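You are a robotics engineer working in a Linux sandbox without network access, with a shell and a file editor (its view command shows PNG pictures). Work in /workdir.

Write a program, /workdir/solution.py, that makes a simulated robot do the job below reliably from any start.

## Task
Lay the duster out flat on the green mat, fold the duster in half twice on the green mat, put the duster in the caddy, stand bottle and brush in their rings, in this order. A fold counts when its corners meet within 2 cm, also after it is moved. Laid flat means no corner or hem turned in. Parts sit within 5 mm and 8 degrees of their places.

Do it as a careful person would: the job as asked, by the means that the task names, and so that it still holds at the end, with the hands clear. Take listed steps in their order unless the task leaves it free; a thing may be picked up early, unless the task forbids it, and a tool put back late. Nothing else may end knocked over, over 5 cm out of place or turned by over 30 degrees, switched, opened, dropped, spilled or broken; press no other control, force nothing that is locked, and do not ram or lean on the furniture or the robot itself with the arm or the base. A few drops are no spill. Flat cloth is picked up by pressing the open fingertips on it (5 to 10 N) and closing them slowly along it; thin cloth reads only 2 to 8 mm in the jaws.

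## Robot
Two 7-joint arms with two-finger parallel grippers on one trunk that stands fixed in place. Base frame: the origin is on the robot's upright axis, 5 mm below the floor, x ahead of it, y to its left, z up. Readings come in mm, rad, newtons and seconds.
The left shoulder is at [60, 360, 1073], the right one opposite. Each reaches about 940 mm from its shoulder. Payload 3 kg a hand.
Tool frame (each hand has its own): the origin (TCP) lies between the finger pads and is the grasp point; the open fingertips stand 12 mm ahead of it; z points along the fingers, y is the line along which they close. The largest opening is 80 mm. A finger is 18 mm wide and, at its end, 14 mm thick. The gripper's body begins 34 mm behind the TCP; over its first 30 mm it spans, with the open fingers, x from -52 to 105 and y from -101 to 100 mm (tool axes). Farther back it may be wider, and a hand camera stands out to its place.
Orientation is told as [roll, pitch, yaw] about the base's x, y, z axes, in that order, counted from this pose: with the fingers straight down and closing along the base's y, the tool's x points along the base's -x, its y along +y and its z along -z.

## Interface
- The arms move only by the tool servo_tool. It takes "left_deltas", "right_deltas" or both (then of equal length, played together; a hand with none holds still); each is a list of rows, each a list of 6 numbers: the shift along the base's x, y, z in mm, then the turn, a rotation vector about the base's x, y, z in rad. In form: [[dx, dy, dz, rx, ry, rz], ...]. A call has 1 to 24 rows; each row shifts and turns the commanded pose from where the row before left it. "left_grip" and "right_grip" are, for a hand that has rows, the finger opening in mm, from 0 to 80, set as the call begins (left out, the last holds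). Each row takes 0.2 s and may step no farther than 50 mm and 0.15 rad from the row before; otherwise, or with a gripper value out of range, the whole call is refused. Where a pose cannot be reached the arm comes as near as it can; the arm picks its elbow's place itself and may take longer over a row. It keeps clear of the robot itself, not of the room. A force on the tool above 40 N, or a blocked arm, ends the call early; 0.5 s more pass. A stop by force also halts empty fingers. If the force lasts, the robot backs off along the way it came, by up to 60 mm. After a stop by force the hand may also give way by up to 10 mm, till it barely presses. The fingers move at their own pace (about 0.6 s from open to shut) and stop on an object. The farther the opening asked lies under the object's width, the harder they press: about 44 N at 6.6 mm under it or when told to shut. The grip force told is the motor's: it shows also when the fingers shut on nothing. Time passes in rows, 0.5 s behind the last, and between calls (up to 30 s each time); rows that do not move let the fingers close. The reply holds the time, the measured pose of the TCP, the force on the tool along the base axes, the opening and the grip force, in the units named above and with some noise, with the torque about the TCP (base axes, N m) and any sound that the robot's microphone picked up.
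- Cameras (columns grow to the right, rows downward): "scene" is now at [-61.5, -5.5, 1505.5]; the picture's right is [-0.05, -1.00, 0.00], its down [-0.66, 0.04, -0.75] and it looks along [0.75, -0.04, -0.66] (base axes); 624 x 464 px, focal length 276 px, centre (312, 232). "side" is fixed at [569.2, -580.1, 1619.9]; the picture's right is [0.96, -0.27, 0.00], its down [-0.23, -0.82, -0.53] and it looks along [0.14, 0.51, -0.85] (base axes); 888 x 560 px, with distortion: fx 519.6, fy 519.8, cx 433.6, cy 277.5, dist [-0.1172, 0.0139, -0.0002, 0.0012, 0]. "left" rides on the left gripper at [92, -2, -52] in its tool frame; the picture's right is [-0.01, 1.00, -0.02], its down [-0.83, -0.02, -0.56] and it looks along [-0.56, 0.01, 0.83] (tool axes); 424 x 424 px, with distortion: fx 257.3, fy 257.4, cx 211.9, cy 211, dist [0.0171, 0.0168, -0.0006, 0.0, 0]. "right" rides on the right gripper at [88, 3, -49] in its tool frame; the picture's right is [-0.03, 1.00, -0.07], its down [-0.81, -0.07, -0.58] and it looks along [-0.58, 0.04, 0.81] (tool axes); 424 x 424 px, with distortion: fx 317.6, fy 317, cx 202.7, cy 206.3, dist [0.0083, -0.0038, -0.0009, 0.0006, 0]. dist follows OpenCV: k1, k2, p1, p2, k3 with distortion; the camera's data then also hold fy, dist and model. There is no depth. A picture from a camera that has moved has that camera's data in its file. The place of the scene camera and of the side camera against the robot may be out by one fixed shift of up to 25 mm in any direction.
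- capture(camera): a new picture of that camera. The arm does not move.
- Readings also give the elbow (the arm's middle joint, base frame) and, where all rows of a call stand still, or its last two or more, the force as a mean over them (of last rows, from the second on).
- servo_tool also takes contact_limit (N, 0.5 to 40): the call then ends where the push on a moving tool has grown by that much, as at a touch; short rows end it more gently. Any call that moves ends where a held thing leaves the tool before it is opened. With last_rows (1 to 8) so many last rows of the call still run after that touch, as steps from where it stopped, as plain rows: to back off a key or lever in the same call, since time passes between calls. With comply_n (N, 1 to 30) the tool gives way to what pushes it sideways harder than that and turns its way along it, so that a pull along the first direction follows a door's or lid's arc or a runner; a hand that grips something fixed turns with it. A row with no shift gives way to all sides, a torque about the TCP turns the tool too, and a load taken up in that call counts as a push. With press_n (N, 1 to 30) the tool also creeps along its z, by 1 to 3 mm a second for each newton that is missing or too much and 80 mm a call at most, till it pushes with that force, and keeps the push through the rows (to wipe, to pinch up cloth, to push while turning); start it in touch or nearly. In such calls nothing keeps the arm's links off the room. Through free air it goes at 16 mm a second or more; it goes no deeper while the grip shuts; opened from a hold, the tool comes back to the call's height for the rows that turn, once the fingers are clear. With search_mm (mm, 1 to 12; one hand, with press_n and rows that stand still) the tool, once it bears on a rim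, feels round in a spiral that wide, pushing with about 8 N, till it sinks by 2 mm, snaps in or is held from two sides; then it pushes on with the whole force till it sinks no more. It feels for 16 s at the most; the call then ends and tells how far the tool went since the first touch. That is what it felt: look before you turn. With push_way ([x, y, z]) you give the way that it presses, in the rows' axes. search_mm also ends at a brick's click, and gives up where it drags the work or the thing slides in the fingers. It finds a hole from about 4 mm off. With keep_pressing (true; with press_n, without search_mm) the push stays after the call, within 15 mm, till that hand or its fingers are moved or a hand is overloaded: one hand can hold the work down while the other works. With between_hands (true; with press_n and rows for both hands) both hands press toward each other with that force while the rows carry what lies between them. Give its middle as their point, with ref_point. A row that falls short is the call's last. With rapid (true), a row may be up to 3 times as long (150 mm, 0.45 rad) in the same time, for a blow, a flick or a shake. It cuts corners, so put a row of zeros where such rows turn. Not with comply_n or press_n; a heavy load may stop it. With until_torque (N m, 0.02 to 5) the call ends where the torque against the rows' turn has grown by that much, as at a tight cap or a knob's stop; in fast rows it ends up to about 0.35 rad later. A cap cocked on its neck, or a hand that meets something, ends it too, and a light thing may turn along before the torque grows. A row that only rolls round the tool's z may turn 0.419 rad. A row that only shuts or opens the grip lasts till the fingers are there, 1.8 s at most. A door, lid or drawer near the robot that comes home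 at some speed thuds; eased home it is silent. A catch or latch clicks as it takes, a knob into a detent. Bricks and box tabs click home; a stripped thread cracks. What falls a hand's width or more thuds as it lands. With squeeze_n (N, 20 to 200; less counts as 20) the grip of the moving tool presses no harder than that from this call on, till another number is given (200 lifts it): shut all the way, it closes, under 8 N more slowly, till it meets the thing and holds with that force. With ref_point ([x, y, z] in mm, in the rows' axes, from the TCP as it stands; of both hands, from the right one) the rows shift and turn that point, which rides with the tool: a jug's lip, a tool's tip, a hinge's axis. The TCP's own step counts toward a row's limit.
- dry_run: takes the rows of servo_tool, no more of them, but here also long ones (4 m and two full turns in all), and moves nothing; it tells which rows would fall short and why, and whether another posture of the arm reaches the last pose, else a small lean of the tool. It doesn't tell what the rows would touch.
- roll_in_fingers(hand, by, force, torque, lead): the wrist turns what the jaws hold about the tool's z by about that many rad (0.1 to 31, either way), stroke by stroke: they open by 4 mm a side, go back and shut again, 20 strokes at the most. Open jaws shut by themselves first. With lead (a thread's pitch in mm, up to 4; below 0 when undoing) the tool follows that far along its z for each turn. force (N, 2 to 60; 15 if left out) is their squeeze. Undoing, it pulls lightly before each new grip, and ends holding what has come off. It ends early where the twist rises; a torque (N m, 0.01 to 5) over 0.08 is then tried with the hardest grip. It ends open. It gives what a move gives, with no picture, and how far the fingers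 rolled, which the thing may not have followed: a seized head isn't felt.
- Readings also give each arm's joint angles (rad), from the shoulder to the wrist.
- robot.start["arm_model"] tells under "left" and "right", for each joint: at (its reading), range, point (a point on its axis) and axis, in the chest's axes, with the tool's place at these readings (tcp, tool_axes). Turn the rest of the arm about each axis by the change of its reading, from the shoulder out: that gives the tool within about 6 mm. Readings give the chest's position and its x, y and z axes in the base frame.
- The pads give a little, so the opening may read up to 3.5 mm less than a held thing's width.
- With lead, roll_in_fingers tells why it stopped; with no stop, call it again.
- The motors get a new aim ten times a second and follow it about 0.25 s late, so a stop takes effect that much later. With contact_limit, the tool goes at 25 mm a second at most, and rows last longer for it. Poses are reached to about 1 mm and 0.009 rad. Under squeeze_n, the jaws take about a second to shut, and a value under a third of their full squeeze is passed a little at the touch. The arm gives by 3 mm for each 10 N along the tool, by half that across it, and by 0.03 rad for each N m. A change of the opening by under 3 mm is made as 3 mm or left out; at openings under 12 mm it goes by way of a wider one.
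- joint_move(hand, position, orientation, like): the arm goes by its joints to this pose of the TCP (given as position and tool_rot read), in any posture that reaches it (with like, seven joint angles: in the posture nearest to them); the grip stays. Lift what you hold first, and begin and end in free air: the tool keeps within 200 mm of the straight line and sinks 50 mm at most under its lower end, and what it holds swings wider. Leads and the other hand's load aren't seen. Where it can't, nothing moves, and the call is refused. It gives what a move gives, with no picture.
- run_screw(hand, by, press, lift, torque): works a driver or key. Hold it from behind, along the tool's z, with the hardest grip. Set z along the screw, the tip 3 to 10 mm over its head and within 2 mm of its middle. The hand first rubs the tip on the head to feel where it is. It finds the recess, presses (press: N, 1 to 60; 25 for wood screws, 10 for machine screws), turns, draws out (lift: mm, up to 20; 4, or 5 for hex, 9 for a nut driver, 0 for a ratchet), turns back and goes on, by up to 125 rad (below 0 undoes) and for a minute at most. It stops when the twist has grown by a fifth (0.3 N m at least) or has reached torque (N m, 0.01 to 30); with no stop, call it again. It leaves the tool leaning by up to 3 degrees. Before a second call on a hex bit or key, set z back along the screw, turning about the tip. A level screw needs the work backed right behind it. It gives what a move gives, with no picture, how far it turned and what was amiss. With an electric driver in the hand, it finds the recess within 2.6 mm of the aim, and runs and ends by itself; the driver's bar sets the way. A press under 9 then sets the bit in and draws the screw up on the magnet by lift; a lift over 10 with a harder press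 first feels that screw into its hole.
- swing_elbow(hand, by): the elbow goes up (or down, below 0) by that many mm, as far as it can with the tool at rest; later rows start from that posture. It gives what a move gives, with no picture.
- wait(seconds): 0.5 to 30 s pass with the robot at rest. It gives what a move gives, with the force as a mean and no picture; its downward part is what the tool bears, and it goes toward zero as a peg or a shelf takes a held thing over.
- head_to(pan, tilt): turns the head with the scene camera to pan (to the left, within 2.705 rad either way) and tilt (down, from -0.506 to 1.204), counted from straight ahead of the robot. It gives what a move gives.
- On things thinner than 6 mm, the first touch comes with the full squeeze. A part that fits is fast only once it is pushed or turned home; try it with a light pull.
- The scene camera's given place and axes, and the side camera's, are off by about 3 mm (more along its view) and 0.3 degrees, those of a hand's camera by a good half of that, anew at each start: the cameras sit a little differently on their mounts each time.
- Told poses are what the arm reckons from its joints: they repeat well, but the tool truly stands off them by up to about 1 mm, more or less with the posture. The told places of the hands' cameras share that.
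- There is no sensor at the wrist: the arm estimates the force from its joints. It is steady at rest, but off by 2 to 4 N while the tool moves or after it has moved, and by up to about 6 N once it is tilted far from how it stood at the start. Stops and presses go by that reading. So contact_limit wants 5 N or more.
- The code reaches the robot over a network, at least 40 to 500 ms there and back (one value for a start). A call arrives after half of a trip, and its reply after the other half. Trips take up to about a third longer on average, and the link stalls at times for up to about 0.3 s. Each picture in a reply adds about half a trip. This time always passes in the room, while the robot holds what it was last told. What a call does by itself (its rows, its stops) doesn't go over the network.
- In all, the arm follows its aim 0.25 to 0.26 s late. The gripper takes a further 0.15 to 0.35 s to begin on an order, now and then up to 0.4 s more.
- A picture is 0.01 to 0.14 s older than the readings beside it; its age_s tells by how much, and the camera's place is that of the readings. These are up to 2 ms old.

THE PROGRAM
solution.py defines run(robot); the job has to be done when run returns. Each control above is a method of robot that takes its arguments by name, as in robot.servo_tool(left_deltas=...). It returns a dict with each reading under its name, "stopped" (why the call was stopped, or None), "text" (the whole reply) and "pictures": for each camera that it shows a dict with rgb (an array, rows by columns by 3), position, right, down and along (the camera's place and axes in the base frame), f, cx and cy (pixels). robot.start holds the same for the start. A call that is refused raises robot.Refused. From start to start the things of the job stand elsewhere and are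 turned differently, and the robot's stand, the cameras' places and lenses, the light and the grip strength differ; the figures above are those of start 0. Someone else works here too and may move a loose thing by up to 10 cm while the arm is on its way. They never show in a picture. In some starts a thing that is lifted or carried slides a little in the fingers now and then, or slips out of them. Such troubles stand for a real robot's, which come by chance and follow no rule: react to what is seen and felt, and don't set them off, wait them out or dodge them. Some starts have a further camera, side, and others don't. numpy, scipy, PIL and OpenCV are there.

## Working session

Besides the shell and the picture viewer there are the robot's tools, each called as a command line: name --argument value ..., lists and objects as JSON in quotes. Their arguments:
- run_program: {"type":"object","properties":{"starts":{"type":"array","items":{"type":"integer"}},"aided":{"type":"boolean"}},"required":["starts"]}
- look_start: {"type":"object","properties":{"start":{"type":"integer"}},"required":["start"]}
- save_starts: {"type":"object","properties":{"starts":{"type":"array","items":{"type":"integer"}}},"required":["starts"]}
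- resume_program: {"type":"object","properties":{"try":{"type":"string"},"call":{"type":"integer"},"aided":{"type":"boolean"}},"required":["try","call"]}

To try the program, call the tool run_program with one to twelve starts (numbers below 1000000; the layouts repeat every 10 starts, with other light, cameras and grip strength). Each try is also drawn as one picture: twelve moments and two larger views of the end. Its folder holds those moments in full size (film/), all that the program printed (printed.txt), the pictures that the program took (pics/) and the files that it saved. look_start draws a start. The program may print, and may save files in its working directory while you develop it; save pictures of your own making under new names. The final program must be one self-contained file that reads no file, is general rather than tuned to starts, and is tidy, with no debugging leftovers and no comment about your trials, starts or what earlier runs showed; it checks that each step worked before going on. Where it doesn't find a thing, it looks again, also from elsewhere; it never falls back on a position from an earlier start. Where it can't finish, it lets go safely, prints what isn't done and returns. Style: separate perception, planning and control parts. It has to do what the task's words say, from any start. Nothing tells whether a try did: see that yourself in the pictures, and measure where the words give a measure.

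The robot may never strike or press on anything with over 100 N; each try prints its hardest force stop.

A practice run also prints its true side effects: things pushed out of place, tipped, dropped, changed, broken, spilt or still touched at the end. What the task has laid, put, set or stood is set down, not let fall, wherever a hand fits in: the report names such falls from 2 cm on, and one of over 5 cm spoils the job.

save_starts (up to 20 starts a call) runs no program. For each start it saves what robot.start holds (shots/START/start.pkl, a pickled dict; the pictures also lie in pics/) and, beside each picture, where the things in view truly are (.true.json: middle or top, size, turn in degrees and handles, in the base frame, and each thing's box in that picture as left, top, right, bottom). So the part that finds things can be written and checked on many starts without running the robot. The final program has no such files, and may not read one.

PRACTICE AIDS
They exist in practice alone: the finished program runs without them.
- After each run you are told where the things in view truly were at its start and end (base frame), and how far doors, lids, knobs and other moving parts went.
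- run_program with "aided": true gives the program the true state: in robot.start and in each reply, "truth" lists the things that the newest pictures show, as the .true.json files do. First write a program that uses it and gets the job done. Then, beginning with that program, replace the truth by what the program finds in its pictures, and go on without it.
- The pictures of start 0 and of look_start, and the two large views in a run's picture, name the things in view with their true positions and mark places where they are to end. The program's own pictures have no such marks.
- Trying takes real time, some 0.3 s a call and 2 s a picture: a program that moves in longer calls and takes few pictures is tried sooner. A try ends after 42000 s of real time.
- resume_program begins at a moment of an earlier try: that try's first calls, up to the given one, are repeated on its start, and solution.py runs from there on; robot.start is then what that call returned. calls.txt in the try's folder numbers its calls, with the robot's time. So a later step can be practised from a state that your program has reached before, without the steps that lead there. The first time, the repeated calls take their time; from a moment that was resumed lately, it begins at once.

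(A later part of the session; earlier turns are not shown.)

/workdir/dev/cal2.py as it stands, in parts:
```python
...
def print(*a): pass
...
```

View /workdir/tmp/a.png

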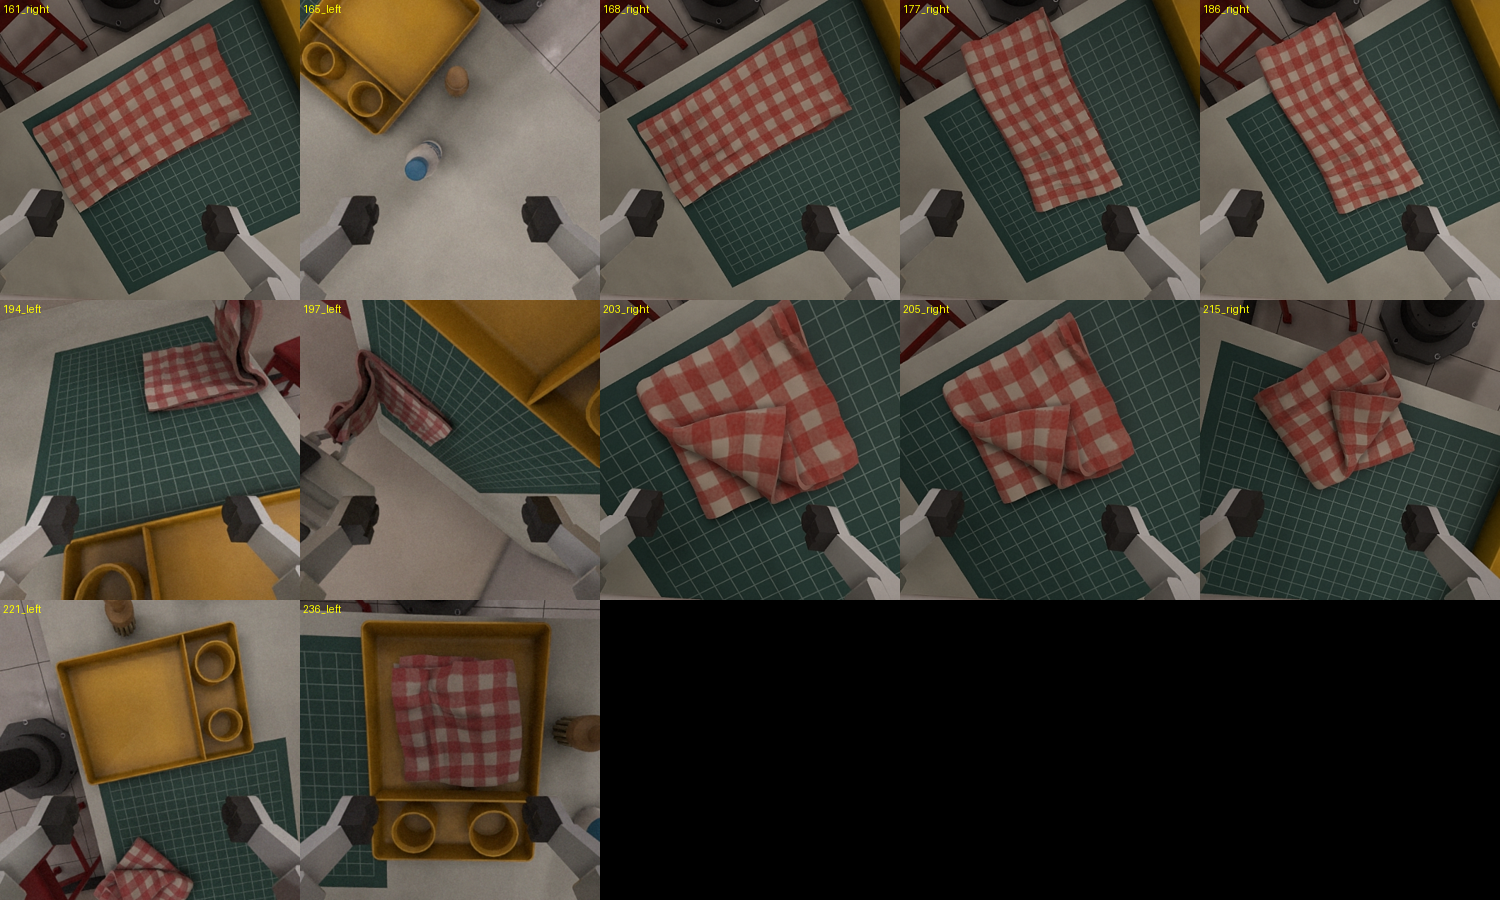

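```bash
cd /workdir; sed -n 640,706p solution.py; sed -n 1010,1075p solution.py; sed -n 111,123p solution.py
```

```text
TIP_INSET = 13.0
PLUCK_INSET = 62.0
TUG_REACH = 900.0
SPLAY = 0.2
SCOOP_DIP = 0.72
SCOOP_REACH = 10.4
SCOOP_POSES = 4
PART_LIFT = 58.0
PART_OPENING = 64.0
PART_STANDOFF = 2.0
FALLEN_PLAY = 20.0
COMPASS = np.arange(16) * np.pi / 8
SKEWS = np.linspace(-0.8, 0.8, 9)

# Paths as (x, z) or (x, z, dip of the jaws), x counted from the table's edge, the far hem or the bay's middle.
FIRST_ARC = ((-292, 52, 0.85), (-258, 98, 1.1), (-195, 132, 1.3), (-122, 114, 1.35), (-42, 58, 1.55), (-22, 28, 1.9))
SECOND_ARC = ((-286, 55, 0.85), (-250, 100, 1.2), (-190, 130, 1.5), (-121, 122, 1.6), (-44, 75, 1.7), (-22, 42, 1.9))
HOIST = ((15, 90, 0.72), (65, 165, 0.8), (110, 215, 0.97), (110, 255, 0.97))
LAY = ((83, 255, 0.97), (83, 200, 0.97), (52, 182, 0.9), (13, 152, 0.9), (-23, 112, 0.9), (-49, 72, 1.05),
       (-65, 43, 1.3))

# Cloth of one, two and four layers, with its half sizes, and how it is taken: it overhangs the table, the jaws come
# in at the height under, read at least thickness when shut, follow the path and open to release.
Ply = namedtuple("Ply", "height half overhang under thickness path release")
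SHEET = Ply(LAYER, DUSTER_SIDE / np.array([2, 2]), 25.0, -4.0, 1.0, FIRST_ARC, 30.0)
STRIP = Ply(2 * LAYER, DUSTER_SIDE / np.array([4, 2]), 32.0, 2.0, 4.0, SECOND_ARC, 66.0)
STACK = Ply(4 * LAYER, DUSTER_SIDE / np.array([4, 4]), 37.0, 10.0, 7.0, LAY, 40.0)

PALM = np.vstack([
    box_points([-22, 0, 22], np.linspace(-101, 101, 11), [-36]),
    box_points([-32, 32], np.linspace(-101, 101, 5), [-70, -95]),
    box_points([-52], [-30, 0, 30], [-50, -90]),
    box_points([75, 106], [-18, 18], [-34, -68]),
    [at(radius * towards(angle), height) for angle in np.arange(12) * np.pi / 6
     for height, radius in ((-110, 46), (-160, 50), (-210, 56), (-280, 56))],
])


def finger_shapes(opening):
    """A cloud of points around each finger, in the tool's frame."""
    pad = opening / 2
    finger = np.vstack([box_points([-11, 0, 11], [pad - 2, pad + 8, pad + 17], [-12, 13]),
                        box_points([-12, 12], [pad + 5, pad + 50], [-45])])
    return [finger, finger * (1, -1, 1)]


def held_at(pose, shape):
    return pose.point + shape @ pose.axes.T


def backed_off(pose):
    """The pose from which the hand's camera looks at what the fingers are to take."""
    return shifted(pose, pose.axes @ (-10.0, 0.0, -90.0))


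def withdrawn(pose):
    return shifted(pose, 10 * UP - 60 * pose.axes[:, 2])


def carried_over(pose, start, goal):
    """The pose that stands to the goal place as the given one does to the start."""
    axes = turn(UP, goal.yaw - start.yaw)
    return Pose(at(goal.centre) + axes @ (pose.point - at(start.centre)), axes @ pose.axes)


def shifted_plan(plan, shift):
    return plan._replace(poses=[shifted(pose, shift) for pose in plan.poses])
        return best_plan(lay_out, HANDS[::-1], 0.9)

    def shift_pack(self, start, goal):
        """One wide open hand presses on the middle of the folded cloth and takes it to the goal."""
        centres, turns = between(start, goal)
        yaws = [(0.0, start.yaw), (0.0, start.yaw + np.pi)]
        return best_plan(lambda hand: self.choose(hand, self.strokes(hand, centres, turns, yaws)), HANDS[::-1], 0.9)

    def shift_sheet(self, start, goal):
        """Both hands press on the flat duster, ahead of its middle if they can, and take it to the goal."""
        centres, turns = between(start, goal)

        def lay_out(ahead):
            spots = {hand: [centre + spin((ahead, 100 * SIDE[hand]), start.yaw + angle)
                            for centre, angle in zip(centres, turns)] for hand in HANDS}
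            return self.stroke_pair(spots, turns)

        return best_plan(lay_out, (90, 65, 40, 15, -10), 0.5)

    def haul(self, corners, goals):
        """Both hands draw the single layer by its two near corners."""
        return self.stroke_pair({hand: np.linspace(corner, goal, 4) + (48, -32 * SIDE[hand])
                                 for hand, corner, goal in zip(HANDS, corners, goals)}, np.zeros(4))

    def scoop(self, y, ply, skew, flip, onward=()):
        """Down before the table's edge, in under the overhanging hem at that y, up to the grip and onward."""
        way_in = (65, 110), (60, ply.under), (0, ply.under), (0, 38)
        path = [(SCOOP_REACH - back, z, SCOOP_DIP) for back, z in way_in]
        return [Pose(np.array([self.edge + x, y, z]), level_jaws(0.0, dip, skew, flip))
                for x, z, dip in (*path, *onward)]

    def folds(self, y, far_hem, ply):
        """Options that scoop up the hem at that y and take it over to that spot of the far hem.

        Jaws that end higher or less steep let go earlier, as the hem then falls farther.
        """
        options = []
        for lift, steepest, skew, flip in product((0, 9, 18), (1.9, 1.7, 1.5, 1.3), SKEWS, (1, -1)):
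            if lift or steepest > 1.4:
                early = 0.35 * lift + 21 * (1.9 - steepest)
                arc = [*ply.path[:-2], *np.add(ply.path[-2:], (-early, lift, 0))]
                poses = [Pose(at(far_hem + (x, 0), z), level_jaws(0.0, min(dip, steepest), skew, flip))
                         for x, z, dip in arc]
                options.append((3.5 * skew ** 2 - 0.8 * steepest + 0.03 * lift, self.scoop(y, ply, skew, flip) + poses))
        return options

    def fold_sheet(self, grips, far):
        """Both hands take the hem at their y over to the far hem, which they first draw to x = far or nearer."""
        def lay_out(x):
            options = {hand: self.folds(y, np.array([x, y]), SHEET) for hand, y in grips.items()}
            plans, score = self.choose_pair(options, SHEET.release)
            return Pair(plans, score - 0.04 * (far - x))

        return best_plan(lay_out, far - np.array([0, 10, 25, 40]), 2.3)

    def stow(self, hand, y, bay):
        """Scoops the stack up by its loose corners, carries it hanging and lays it along a diagonal of the bay."""
        options = []
        for lift, skew, flip, yaw in product((0, 7, 14), SKEWS, (1, -1), (bay.yaw - np.pi / 4, bay.yaw + np.pi / 4)):
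            poses = self.scoop(y, STACK, skew, flip, HOIST)
            poses += [Pose(at(bay.centre + x * towards(yaw), z), level_jaws(yaw, dip, skew, flip))
                      for x, z, dip in STACK.path]
            options.append((1.5 * skew ** 2 + 0.08 * lift, poses[:-1] + [raised(poses[-1], lift)]))
        return self.choose(hand, options, STACK.release)

    def seats(self, hand, part, ring):
def upright(yaw):
    """Fingers down and closing across the heading yaw, with the camera behind them."""
    return turn(UP, yaw) @ FINGERS_DOWN


def level_jaws(yaw, dip, skew, flip):
    """Jaws around a sheet that leaves them along the heading yaw, sloping down by dip.

    The fingers point skew to the left of that in the sheet's plane; flip (1 or -1) puts the camera left or right.
    """
    return turn(UP, yaw) @ turn(LEFT, dip) @ turn(UP, skew) @ np.c_[flip * LEFT, flip * UP, AHEAD]
```

```bash
cd /workdir; cat dev/build.py; echo ----; cat dev/x1.py; echo ----; cat dev/x10.py; echo ----; cat dev/rs.py; echo ----; cat dev/ed.py; wc -l dev/x1[1-3].py
```

```text
import sys,glob,re
src="".join(open(f).read().rstrip()+"\n\n\n" for f in sorted(glob.glob('/workdir/src/p*.py'))).rstrip()+"\n"
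if sys.argv[1:]==['final']:
    src="".join(l for l in src.splitlines(True) if not l.rstrip().endswith('#D'))
else:
    src+=open('/workdir/dev/tail.py').read()+"".join(open(f).read() for f in sys.argv[1:])
compile(src,'solution.py','exec'); open('/workdir/solution.py','w').write(src); print(len(src.splitlines()),'lines')

import ast,builtins,symtable
G={}; import os; os.chdir('/workdir/tmp'); exec(compile(src,'solution.py','exec'),G)
def walk(t):
    for y in t.get_symbols():
        if t.get_name()!='top' and y.is_global() and y.is_referenced() and y.get_name() not in G and not hasattr(builtins,y.get_name()): print('UNDEFINED',t.get_name(),y.get_name())
    for c in t.get_children(): walk(c)
walk(symtable.symtable(src,'s','exec'))
tree=ast.parse(src); attrs={}
for c in [n for n in tree.body if isinstance(n,ast.ClassDef)]:
    attrs[c.name]=set(dir(G[c.name]))|{n.attr for n in ast.walk(c) if isinstance(n,ast.Attribute) and isinstance(n.ctx,ast.Store)}
for c in tree.body:
    for n in ast.walk(c):
        if isinstance(n,ast.Attribute):
            o=ast.unparse(n.value).split('.')[-1]; k={'rig':'Rig','planner':'Planner','job':'Job','chart':'Chart','quad':'Quad','self':getattr(c,'name',None)}.get(o)
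            if k in attrs and n.attr not in attrs[k] and k!='_Spy': print('NO ATTR',n.lineno,ast.unparse(n))
----
PEEK = False
def peek(job, hands): tell("peek")
def hook_tip(job, tip):
    C = own(); log("tip error", tip.point - C[2, :2], tip.inward, tip.angle)
    return tip
----
def hook_task(job, left): return left == 2
----
import sys,glob,pickle,numpy as np
from scipy.spatial.distance import cdist
np.set_printoptions(precision=1,suppress=True,linewidth=200,legacy='1.25')
def I(v): return ','.join(f'{x:+.0f}' for x in np.ravel(v))
def stk(r):
    C=r['C']; d=C.mean(0)-r['centre']; a=np.arctan2(d[1],d[0])-np.pi/4; c,s=np.cos(a),np.sin(a)
    return (C-C[1])@np.array([[c,-s,0],[s,c,0],[0,0,1]])
def S(r):
    D=stk(r); return ' '.join(I(D[i,:2]) for i in (0,3,2))+f" ={cdist(D[:,:2],D[:,:2]).max():.0f}/{cdist(D,D).max():.0f}"
def J(r,h):
    p,A=r['pose'][h]; n=A[:,1]*np.sign(A[0,1]); return f"{h[0]} z{p[2]:.0f} d{np.arctan2(np.hypot(*n[:2]),n[2]):.1f} s{np.arcsin(np.cross([0,0,1],n)@A[:,2]/np.hypot(*n[:2])):+.1f}"
def norm(R):
    if 'flat' in R:
        C=R['flat']['C'][:,:2]; o=[int((C@d).argmax()) for d in ((-1,-1),(1,-1),(1,1),(-1,1))]
        for r in R.values():
            if r.get('C') is not None: r['C']=r['C'][o]
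    return R
def recs(names):
    for n in names:
        for d in sorted(glob.glob(f'/workdir/runs/{n}_*')):
            try: yield d.split('start')[-1],norm(pickle.load(open(d+'/rec.pkl','rb')))
            except FileNotFoundError: print(d,'no rec')
if __name__=='__main__':
    R=list(recs([a for a in sys.argv[1:] if a[0]!='-'])); Q='-q' in sys.argv; P=(lambda *a:None) if Q else print
    print('fold1'); T=[]
    for s,r in R:
        if 'fold1' not in r: print(s,'-'); continue
        o=[]; row=[]
        for k,(h,n,f) in enumerate((('right',0,1),('left',3,2))):
            p=r['release1']['pose'][h][0]; C=r['fold1']['C']; row+=[*(C[n]-C[f])]
            o.append(f"{J(r['release1'],h)} hem{r['miss1']['hems'][k]:.0f} miss {I(r['miss1']['misses'][k])} l{r['release1']['C'][n,2]-p[2]:.0f} t-x {C[n,0]-p[0]:.0f} gap {I(C[n]-C[f])}")
        P(s,' | '.join(o)); T.append(row)
    print('mean',np.mean(T,0),'sd',np.std(T,0)); print('fold2'); T=[]
    for s,r in R:
        if 'fold2' not in r: print(s,'-'); continue
        h=r['release2']['hands'][0]; p=r['release2']['pose'][h][0]; C=r['fold2']['C']; T.append(stk(r['fold2'])[[0,3,2],:2].ravel())
        P(s,J(r['release2'],h),f"w{r['scoop2']['w'][h]} err{I(r['edge2']['err'][0])} yaw{r['edge2']['yaw']:+.2f} miss",I(r['miss2']['misses'][0]),'held',I(r['release2']['C'][3]-p),I(r['release2']['C'][2]-p),'t-x',I((C[3]-p)[:2]),'|',S(r['fold2']))
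    print('mean',np.mean(T,0),'sd',np.std(T,0)); print('stow'); T=[]; U=[]
    for s,r in R:
        if 'bay' not in r: print(s,'-'); continue
        h=r['release4']['hands'][0]; T.append(stk(r['bay'])[[0,3,2],:2].ravel()); U.append(T[-1]-stk(r['fold2'])[[0,3,2],:2].ravel())
        P(s,J(r['release4'],h),f"w{r['scoop4']['w'][h]} edge",S(r['edge4']),'| bay',S(r['bay']),'off',I(r['bay']['off']),f"{r['bay']['yaw']:+.2f}")
    print('mean',np.mean(T,0),'sd',np.std(T,0)); print('change',np.mean(U,0),'sd',np.std(U,0))
----
import re
def sub(f,a,b,n=1):
    p='/workdir/'+({'1':'src/p1_geometry.py','2':'src/p2_perception.py','3':'src/p3_planning.py','4':'src/p4_control.py','5':'src/p5_job.py'}.get(str(f),f))
    s=open(p).read(); assert s.count(a)>=1 and (n==0 or s.count(a)==n),(s.count(a),a); open(p,'w').write(s.replace(a,b))
def put(f,name,text,after=None):
    """replace def `name` (or insert after def `after`)"""
    p='/workdir/'+{'1':'src/p1_geometry.py','2':'src/p2_perception.py','3':'src/p3_planning.py','4':'src/p4_control.py','5':'src/p5_job.py'}[str(f)]
    L=open(p).read().rstrip().split('\n'); key=after or name
    hits=[i for i,l in enumerate(L) if re.match(rf'\s{{0,4}}(def|class) {key}\b',l)]; assert len(hits)==1,(key,hits)
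    i=hits[0]; ind=len(L[i])-len(L[i].lstrip()); j=i+1
    while j<len(L) and (not L[j].strip() or len(L[j])-len(L[j].lstrip())>ind): j+=1
    k=j
    while not L[k-1].strip(): k-=1
    new=text.strip('\n').split('\n')
    if after: L[k:k]=['']*(1 if ind else 2)+new
    elif text.strip(): L[i:k]=new
    else: L[i:j]=[] if j==len(L) or len(L[j])-len(L[j].lstrip())==ind else ['']
    open(p,'w').write('\n'.join(L).rstrip()+'\n')
  15 dev/x11.py
  10 dev/x12.py
  30 dev/x13.py
  55 total
```

```bash
cd /workdir; cat > dev/after2.py <<'E'
import os,sys,glob
from PIL import Image,ImageDraw
def picks(d):
    A=[n for n in sorted(os.listdir(d)) if n.endswith('.png') and 'side' not in n and n[:3].isdigit() and int(n[:3])>0]
    N=[n for n in A]
    i=next(i for i,n in enumerate(N[:-1]) if int(N[i+1][:3])-int(n[:3])==1 and 'scene' not in n+N[i+1] and int(n[:3])>50)
    sc=[k for k,n in enumerate(N) if 'scene' in n and k>i+6]
    j=max(k for k,n in enumerate(N[:sc[0]]) if 'left' in n)
    return [N[i-2],N[i+2],N[j+1]]
if __name__=='__main__':
    which=int(sys.argv[1]); D=[d for r in sys.argv[2:] for d in sorted(glob.glob(f'runs/{r}_*'))]
    s=128; c=12; M=[]
    for d in D:
        try: n=picks(d+'/pics')[which]
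        except Exception as e: continue
        m=Image.open(d+'/pics/'+n).convert('RGB').crop((32,12,392,372)).resize((s,s),Image.LANCZOS); ImageDraw.Draw(m).text((2,2),d[5:8]+' '+d[14:],fill=(255,255,0)); M.append(m)
    W=Image.new('RGB',(c*s,s*((len(M)+c-1)//c)))
    for k,m in enumerate(M): W.paste(m,(s*(k%c),s*(k//c)))
    W.save('tmp/a.png'); print(len(M),len(D))
E
python dev/after2.py 2 '05[0-9]' '06[0-9]'
```

```text
106 119
```

View /workdir/tmp/a.png

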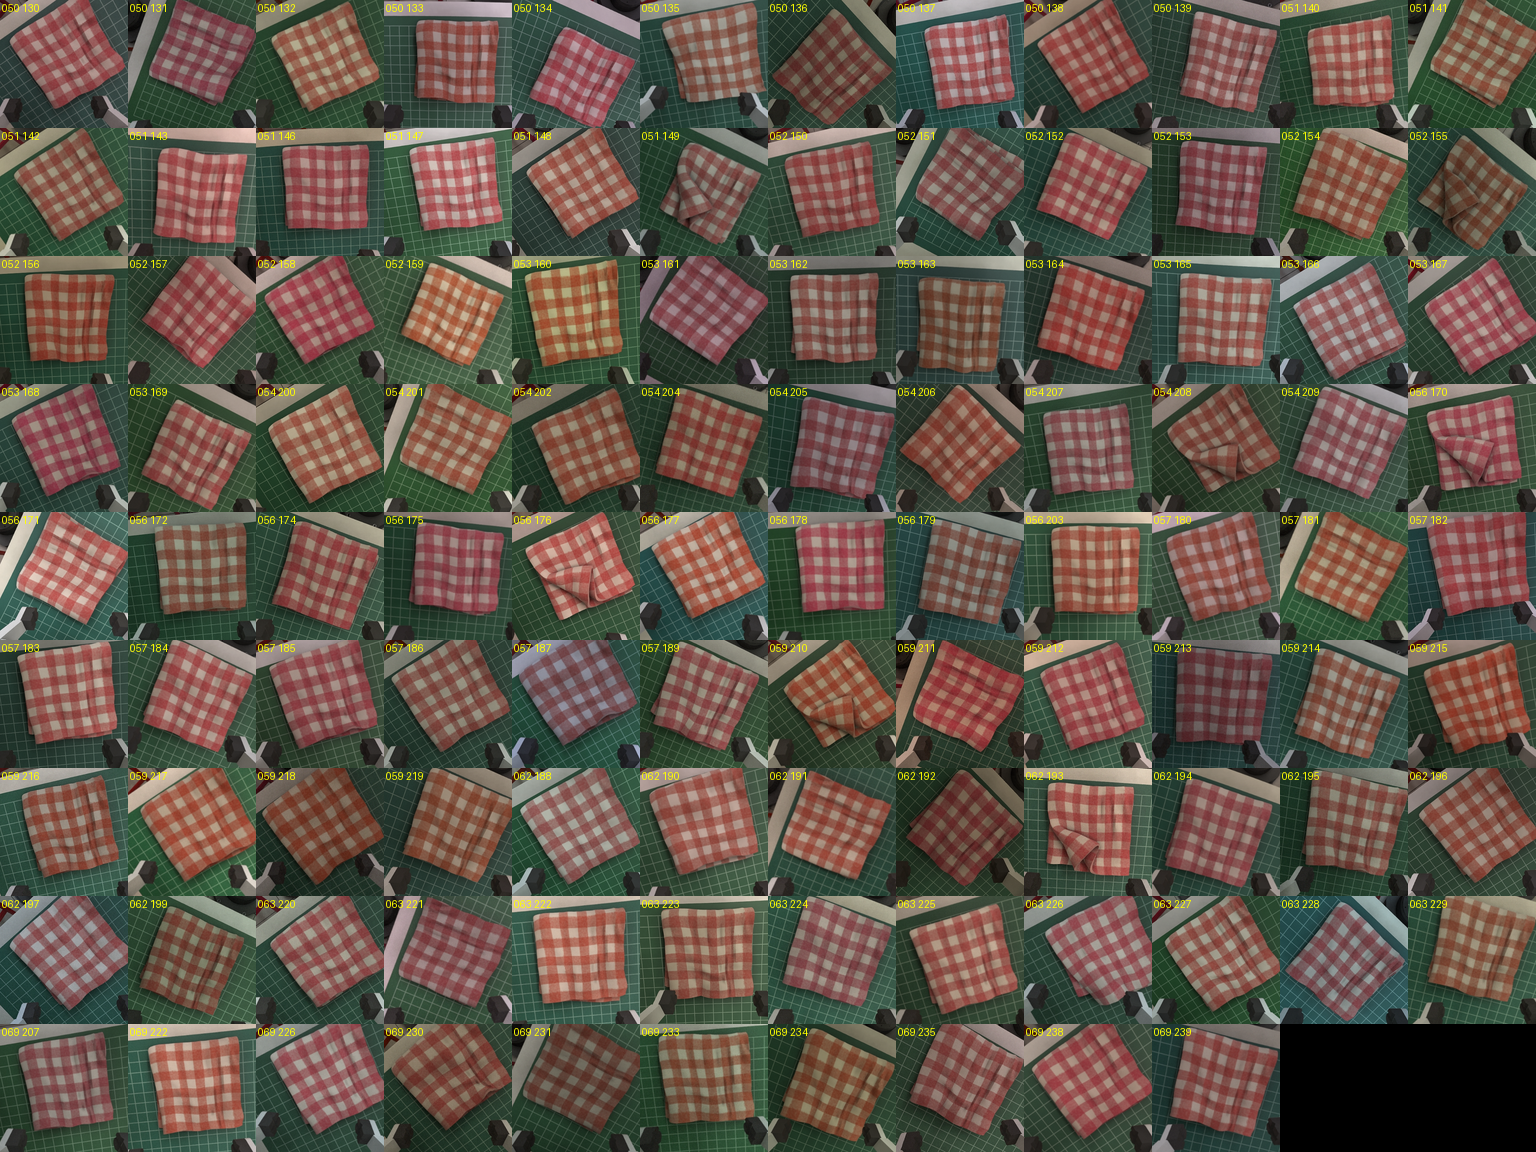

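```bash
cd /workdir; cat dev/tail.py; echo ----; cat dev/x11.py; echo ----; cat dev/x12.py; echo ----; cat dev/x13.py; grep -n "#D" src/*.py | cut -c1-190; cat dev/mk12.py
```

```text
# ---- debug tail
import time, pickle, traceback, builtins
np.set_printoptions(precision=1, suppress=True, linewidth=220, legacy="1.25")
_LOG = open("log.txt", "w"); _G = dict(n=0, truth={}, t0=time.time(), t=0, job=None, views=[])
def log(*a): builtins.print(f"[{time.time()-_G['t0']:4.0f}/{_G['t']:5.1f}]", *[round(x, 2) if isinstance(x, float) else x for x in a], file=_LOG, flush=True)
def own():
    d = _G["truth"].get("duster")
    return _G["job"].rig.frame.from_base(np.array(d["own_corners"])) if d else None
def tell(tag):
    C = own()
    if C is None: return
    d = _G["truth"]["duster"]; near = [f"{i}{j}:{length(C[i] - C[j]):.0f}/{length((C[i] - C[j])[:2]):.0f}" for i in range(4) for j in range(i + 1, 4) if length(C[i] - C[j]) < 90]
    if len(near) == 6:
        a = heading(C.mean(0) - _G["job"].rig.frame.from_base(d["centre"])) - np.pi / 4; D = (C - C[1]) @ turn(UP, a)
        near.append("STK " + "".join(str(D[i].round().astype(int).tolist()) for i in (0, 3, 2)).replace(" ", "") + f" {cdist(C, C).max():.0f}/{cdist(C[:, :2], C[:, :2]).max():.0f}")
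    log("  TRUE", tag, C.round().astype(int).tolist(), "open", d["lies_open"], "top", round(d["top_z"] - _G["job"].rig.frame.origin[2]), *near)
def show(charts, borders, tag="v"):
    for chart in charts:
        im = np.uint8((chart.rgb / chart.view.white * 200).clip(0, 255))[..., ::-1].copy(); im[~chart.seen] //= 2
        for b in borders:
            q = np.int32((b - chart.corner) / chart.cell); im[q[::3, 0], q[::3, 1]] = (255, 255, 0)
        im = im[::-1, ::-1].copy(); C = own()
        for i, q in enumerate(C if C is not None else []):
            r, c = np.array(im.shape[:2]) - 1 - np.int32((chart.drawn(q[:2], q[2]) - chart.corner) / chart.cell)
            cv2.circle(im, (int(c), int(r)), 3, (255, 0, 0), 1); cv2.putText(im, str(i), (int(c) + 5, int(r)), 0, 0.5, (255, 0, 0))
        _G["n"] += 1; cv2.imwrite(f"{tag}{_G['n']:02d}.png", im)
    if tag == "v": tell(f"v{_G['n']}")
def true_part(part):
    t = _G["truth"].get({"bottle": "shelf cleaner bottle", "brush": "round shelf brush"}[part.name])
    return _G["job"].rig.frame.from_base(t["centre"]) if t else np.full(3, np.nan)
def true_tilt(part): return _G["truth"].get({"bottle": "shelf cleaner bottle", "brush": "round shelf brush"}[part.name], {}).get("tilt")
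def true_ring(near):
    t = _G["truth"].get("caddy"); F = _G["job"].rig.frame
    if not t: return np.full(2, np.nan)
    return min((F.from_base(t["centre"])[:2] + spin(RING_OFFSET * (1, k), np.radians(t["yaw"] + 90) - F.yaw) for k in (1, -1)), key=lambda c: length(c - near))
def true_bay():
    T = _G["truth"]
    return spin(np.subtract(T["duster"]["centre"], T["caddy_top"]["top"])[:2], -np.radians(T["caddy_top"]["yaw"] + 90)) if "caddy_top" in T else None
_REC = {}
def rec(key, **kw):
    rig = _G["job"].rig; d = _G["truth"].get("duster")
    _REC[key] = dict(kw, C=own(), centre=d and rig.frame.from_base(d["centre"]), pose={h: tuple(rig.pose(h)) for h in HANDS}, w={h: rig.opening(h) for h in HANDS}, call=_G.get("calls"), view=len(_G["views"]), edge=_G["job"].table.edge)
def peek(job, hands):
    if PEEK:
        for h in hands: job.rig.look(h)
        tell("peek")
def variant(*v):
    x = v[_G["rng"].integers(len(v))]; log("VARIANT", x); return x
PEEK = False
def hook_tip(job, tip): return tip
def hook_task(job, left): return False
def hook_offset(): return 0
def save_state(job, tag):
    r = job.rig; s = r.robot.start
    _REC["state_" + tag] = dict(call=_G["calls"], arm_model=s["arm_model"], frame=(r.frame.origin, r.frame.yaw), table=tuple(job.table), whites=r.whites, caddy=(*job.caddy[:3], [tuple(x) for x in job.caddy.rings]), spots={p.name: v for p, v in job.spots.items()}, resting=set(job.resting))
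    log("STATE", tag, _G["calls"])
class _Spy:
    def __init__(self, robot): self._r = robot; self.start = self._note(robot.start); self.Refused = robot.Refused
    def _note(self, r):
        _G["t"] = r.get("time_s", _G["t"]); tr = r.get("truth") or []
        for t in tr.get("things", tr) if isinstance(tr, dict) else tr: _G["truth"][t["name"] + ("_top" if "top" in t else "")] = t
        if _G["job"] and own() is not None: _REC["last"] = dict(C=own(), centre=_G["job"].rig.frame.from_base(_G["truth"]["duster"]["centre"]))
        return r
    def __getattr__(self, name):
        def call(**kw):
            r = self._note(getattr(self._r, name)(**kw)); _G["calls"] = _G.get("calls", 0) + 1
            if r.get("stopped") and ("contact_limit" not in kw or "40" in r["stopped"]): log("  STOP", name, r["stopped"][:150])
            return r
        return call
_init, _look, _run = Job.__init__, Rig.look, run
def _spy_init(self, robot): _G["job"] = self; _init(self, robot)
def _spy_look(self, camera):
    v = _look(self, camera); _G["views"].append(dict(camera=camera, picture=v.picture, white=v.white, free=v.free, truth=dict(_G["truth"]), frame=(self.frame.origin, self.frame.yaw), n=_G["n"], t=_G["t"])); return v
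Job.__init__, Rig.look = _spy_init, _spy_look
def setup(robot): pass
def run(robot):
    _G["rng"] = np.random.default_rng(int(sum(1000 * p["f"] + p["cx"] for p in robot.start["pictures"].values())))
    setup(robot)
    try: _run(_Spy(robot))
    except Exception: log(traceback.format_exc())
    log("END calls", _G.get("calls")); pickle.dump(_REC, open("rec.pkl", "wb")); pickle.dump(dict(views=_G["views"], table=_G["job"].table and tuple(_G["job"].table)), open("views.pkl", "wb"))
----
def _run(robot):
    job = Job(robot); job.survey(); job.locate_parts(); rig = job.rig
    job.check_bay(); tell("before")
    for inset, force in ((40, 8), (18, 8), (8, 8), (18, 16)):
        C = own(); mid = rig.frame.from_base(_G["truth"]["duster"]["centre"])[:2]; c = C[:, :2].mean(0)
        spot = c + inset * unit(mid - c)
        P = job.planner.with_things(caddy=job.planner.things["caddy"][:4])
        try: plan = best_plan(lambda hand: P.choose(hand, [(k, [raised(p, 16) for p in ps]) for k, ps in P.strokes(hand, [spot], [0], [(0, y) for y in COMPASS])], 0.0), HANDS)
        except Setback: log("no plan", inset); continue
        job.approach(plan, grip=0)
        rig.press_down({plan.hand: plan.poses[1]}, 25, force)
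        rig.look(plan.hand); tell(f"pressed {inset} {force}")
        rig.rise([plan.hand], 80, step=10)
        rig.look(plan.hand); tell(f"after {inset} {force}")
    job.check_bay()
----
def _run(robot):
    job = restore(robot); rig = job.rig; job.locate_caddy(); job.check_fold(STRIP); tell("before")
    for inset, force in (((-35, 35), 7), ((-20, 20), 7), ((-10, 10), 7), ((-35, 8), 7)):
        spot = job.quad.corners[2] + inset
        plan = job.planner.choose("right", job.planner.strokes("right", [spot], [0], [(0, y) for y in COMPASS]), 0.0)
        job.approach(plan, grip=0)
        rig.press_down({plan.hand: plan.poses[1]}, 30, force)
        rig.look(plan.hand); tell(f"pressed {inset} {force}")
        rig.rise([plan.hand], 80, step=10)
        rig.look(plan.hand); tell(f"after {inset} {force}")
----
def _run(robot):
    global STACK, HOIST
    self = restore(robot); rig = self.rig; self.locate_caddy(); self.locate_parts()
    V = VARIANT; STACK = STACK._replace(path=V.get("lay", LAY), release=V.get("release", 40.)); HOIST = V.get("hoist", HOIST)
    self.duster = np.array([self.table.edge + 76, self.lane()])
    y = self.see_quad(168, STACK, 0.75 * np.pi).corners[1, 1]
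    bay = Place(self.caddy.bay, wrap(self.caddy.yaw, np.pi / 2))
    plan = best_plan(lambda hand: self.planner.stow(hand, y, bay), HANDS)
    hand, over = plan.hand, SCOOP_POSES + len(HOIST); log(V, hand, plan.poses[-1].point[2])
    self.scoop([plan], STACK)
    rig.move({hand: plan.poses[SCOOP_POSES:over + 1]}, step=20, swing=0.1)
    k = len(plan.poses) - V.get("loose", 0)
    rig.move({hand: plan.poses[over:k]}, step=11); rig.look(hand); tell("held")
    if plan.poses[k:]:
        rig.pause([hand], 2, grip=V["gap"]); rig.look(hand); tell("loose")
        rig.move({hand: plan.poses[k:]}, step=11); rig.look(hand); tell("low")
    rig.pause([hand], 3, grip=STACK.release); rig.look(hand); tell("open")
    if V.get("out"):
        back = unit(at((plan.poses[-1].point - plan.poses[over].point)[:2])); rig.glide({hand: [shifted(plan.poses[-1], back * V["out"][0] + UP * V["out"][1])]}, step=8); rig.look(hand); tell("out")
    rig.rise([hand], 80, step=12); rig.look(hand); tell("up")
    for inset, draw in V.get("pats", ()):
        C = own(); mid = rig.frame.from_base(_G["truth"]["duster"]["centre"])[:2]; c = C[:, :2].mean(0); u = unit(mid - c)
        P = self.planner.with_things(caddy=self.planner.things["caddy"][:4])
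        plan = P.choose(hand, [(k, [raised(p, 16) for p in ps]) for k, ps in P.strokes(hand, [c + inset * u], [0], [(0, heading(u)), (0, heading(u) + np.pi)])], 30.0)
        self.approach(plan, grip=30)
        if draw is None: rig.press_down({hand: plan.poses[1]}, 25, 5)
        else: rig.move({hand: [raised(plan.poses[1], draw[1]), shifted(plan.poses[1], at(-draw[0] * u, draw[1]))]}, step=6)
        rig.look(hand); tell(f"pressed {inset} {draw}")
        rig.rise([hand], 80, step=10)
        rig.look(hand); tell(f"after {inset} {draw} {true_bay()}")
src/p2_perception.py:56:        self.rgb = rgb  #D
src/p2_perception.py:171:    view.grid = bare.sum(), np.abs(waves) / (1e-9 + length(lines)), offset; clear.all() or log("no grid", *view.grid)  #D
src/p2_perception.py:265:    log("part", part.name, [(round(s, 2), np.array(c)) for s, c in fits])  #D
src/p2_perception.py:334:    log("stance", part.name, head, axis, round(share, 2))  #D
src/p2_perception.py:364:    show(charts, borders[:1])  #D
src/p2_perception.py:378:    show([chart], [corner + box_points(np.arange(-3, 4), np.arange(-3, 4), [0])[:, :2] / 2], "c")  #D
src/p4_control.py:124:            log("early touch", above, [self.pose(hand).point - pose.point for hand, pose in poses.items()])  #D
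src/p4_control.py:129:                log("pressed", above, [round(self.pose(hand).point[2] - pose.point[2], 1) for hand, pose in poses.items()])  #D
src/p4_control.py:142:            log("searched", self.pose(hand).point - goal.point, self.reading["text"][-300:])  #D
src/p5_job.py:40:            log("posture", hand, rig.angles(hand), posture, rig.pose(hand).point - goal.point, "other arm" in rig.reading["text"])  #D
src/p5_job.py:86:                log("SETBACK", setback)  #D
src/p5_job.py:110:        log("table", edges, half)  #D
src/p5_job.py:129:        log("touch", height)  #D
src/p5_job.py:144:                log("caddy", caddy.centre, caddy.yaw)  #D
src/p5_job.py:179:                log("  TRUE part", near, true_part(part), true_tilt(part), stance and stance.foot + stance.axis * part.profile[-1][0] / 2 - true_part(part))  #D
src/p5_job.py:221:        quad = self.quad; log("quad", quad.centre, round(quad.yaw, 2), quad.sides.round(), quad.bluntness.round(), round(quad.raggedness), round(area(quad.outline) / DUSTER
src/p5_job.py:242:        log("tug", plan.hand, plan.poses[1].point[:2].round(), plan.poses[-1].point[:2].round(), round(np.arccos(-plan.poses[-1].axes[2, 2]), 1))  #D
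src/p5_job.py:251:        log("pluck", plan.poses[1].point, rig.opening(hand), plan.poses[1].axes[2])  #D
src/p5_job.py:253:        log("up", rig.opening(hand)); tell("up")  #D
src/p5_job.py:270:        tip = hook_tip(self, tip)  #D
src/p5_job.py:282:                    rec("flat", corners=quad.corners)  #D
src/p5_job.py:287:                    log("tug sheet")  #D
src/p5_job.py:309:        log("scooped", [(rig.opening(hand), rig.pose(hand).point, (rig.pose(hand).axes[1] * 10).round()) for hand in hands])  #D
src/p5_job.py:310:        peek(self, hands); rec(f"scoop{ply.height / LAYER:.0f}", hands=hands)  #D
src/p5_job.py:321:        log("release", np.round(shifts).tolist(), [(rig.opening(p.hand), rig.pose(p.hand).point - p.poses[-1].point) for p in plans])  #D
src/p5_job.py:322:        peek(self, hands); rec(f"release{ply.height / LAYER:.0f}", hands=hands)  #D
src/p5_job.py:332:        log("corner", hand, expected, corner); _G.setdefault("seen", {})[hand] = corner  #D
src/p5_job.py:358:            log("hems", corners[:, 0] - edge, (corners - goals)[:, 1]); _G["hems"] = corners[::-1, 0] - edge  #D
src/p5_job.py:376:        rec("miss1", misses=misses.copy(), hems=_G["hems"], seen=dict(_G["seen"]))  #D
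src/p5_job.py:380:        rec("fold1", corners=self.quad.corners)  #D
src/p5_job.py:391:            log("at edge", centre - goal, round(quad.yaw - angle, 3), quad.corners.round().tolist())  #D
src/p5_job.py:394:        rec(f"edge{ply.height / LAYER:.0f}", err=centre - goal, yaw=quad.yaw - angle, corners=quad.corners)  #D
src/p5_job.py:419:        rec("miss2", misses=[miss.copy()], seen=dict(left=expected + miss), expected=expected)  #D
src/p5_job.py:422:        rec("fold2", corners=self.quad.corners)  #D
src/p5_job.py:435:        log("stow", hand, plan.score, y, bay)  #D
src/p5_job.py:439:        peek(self, [hand]); rec("release4", hands=[hand])  #D
src/p5_job.py:448:        log("head sees", sighted and now and (now.centre - sighted.centre, round(now.yaw - sighted.yaw, 2)))  #D
src/p5_job.py:461:            if outline is not None: quad = Quad(outline, wrap(yaw, np.pi / 2)); log("in bay", spin(quad.centre - bay, -yaw), np.abs(spin(outline - bay, -yaw)).max(), quad.s
src/p5_job.py:470:        log("gripped", self.rig.opening(hand))  #D
src/p5_job.py:491:        log("aside", hand, height, plan.score, plan.poses[1].axes[:, 2], plan.poses[-2].axes[2], plan.poses[-2].point)  #D
src/p5_job.py:495:        log("short by", rig.pose(hand).point - plan.poses[1].point)  #D
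src/p5_job.py:498:        rig.look(hand); log("held", true_part(part) - plan.poses[-3].point, true_tilt(part))  #D
src/p5_job.py:507:        log("ring", ring - true_ring(ring), seen.centre - true_ring(ring), seen.radius, round(clarity, 2))  #D
src/p5_job.py:516:        log("sighted", self.spots[part] - true_part(part)[:2], spot is not None and spot - true_part(part)[:2])  #D
src/p5_job.py:525:        log("stand", part.name, plan.hand, round(plan.score, 2), plan.poses[-1].axes[:, 2], plan.poses[4].point - at(ring, part.head))  #D
src/p5_job.py:527:        ring_miss = ring_miss + hook_offset()  #D
src/p5_job.py:534:            log("seated", rig.pose(hand).point - seat.point, rig.opening(hand))  #D
src/p5_job.py:556:                log("SETBACK", traceback.format_exc().splitlines()[-1][20:90])  #D
src/p5_job.py:574:            if hook_task(job, len(tasks)): return  #D
src/p5_job.py:577:        log("FAILURE", failure)  #D
import sys,pickle,subprocess,numpy as np
d='/workdir/runs/'+sys.argv[1]; W=pickle.load(open(d+'/views.pkl','rb')); R=pickle.load(open(d+'/rec.pkl','rb')); v=W['views'][-1]
wh={x['camera']:x['white'].tolist() for x in W['views'] if x['camera']!='scene'}
open('/workdir/tmp/st.py','w').write(f'''
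def restore(robot):
    job = Job(robot); job.settle(Frame({np.array(v['frame'][0]).tolist()}, {float(v['frame'][1])}), {float(W['table'][0])}); job.table = Table({float(W['table'][0])}, np.array({W['table'][1].tolist()}))
    job.rig.whites = {{k: np.array(x) for k, x in {wh}.items()}}
    return job
''')
print({k:r.get('call') for k,r in R.items()})
subprocess.run(['python','/workdir/dev/build.py','dev/x1.py','tmp/st.py',*sys.argv[2:]],cwd='/workdir')
```

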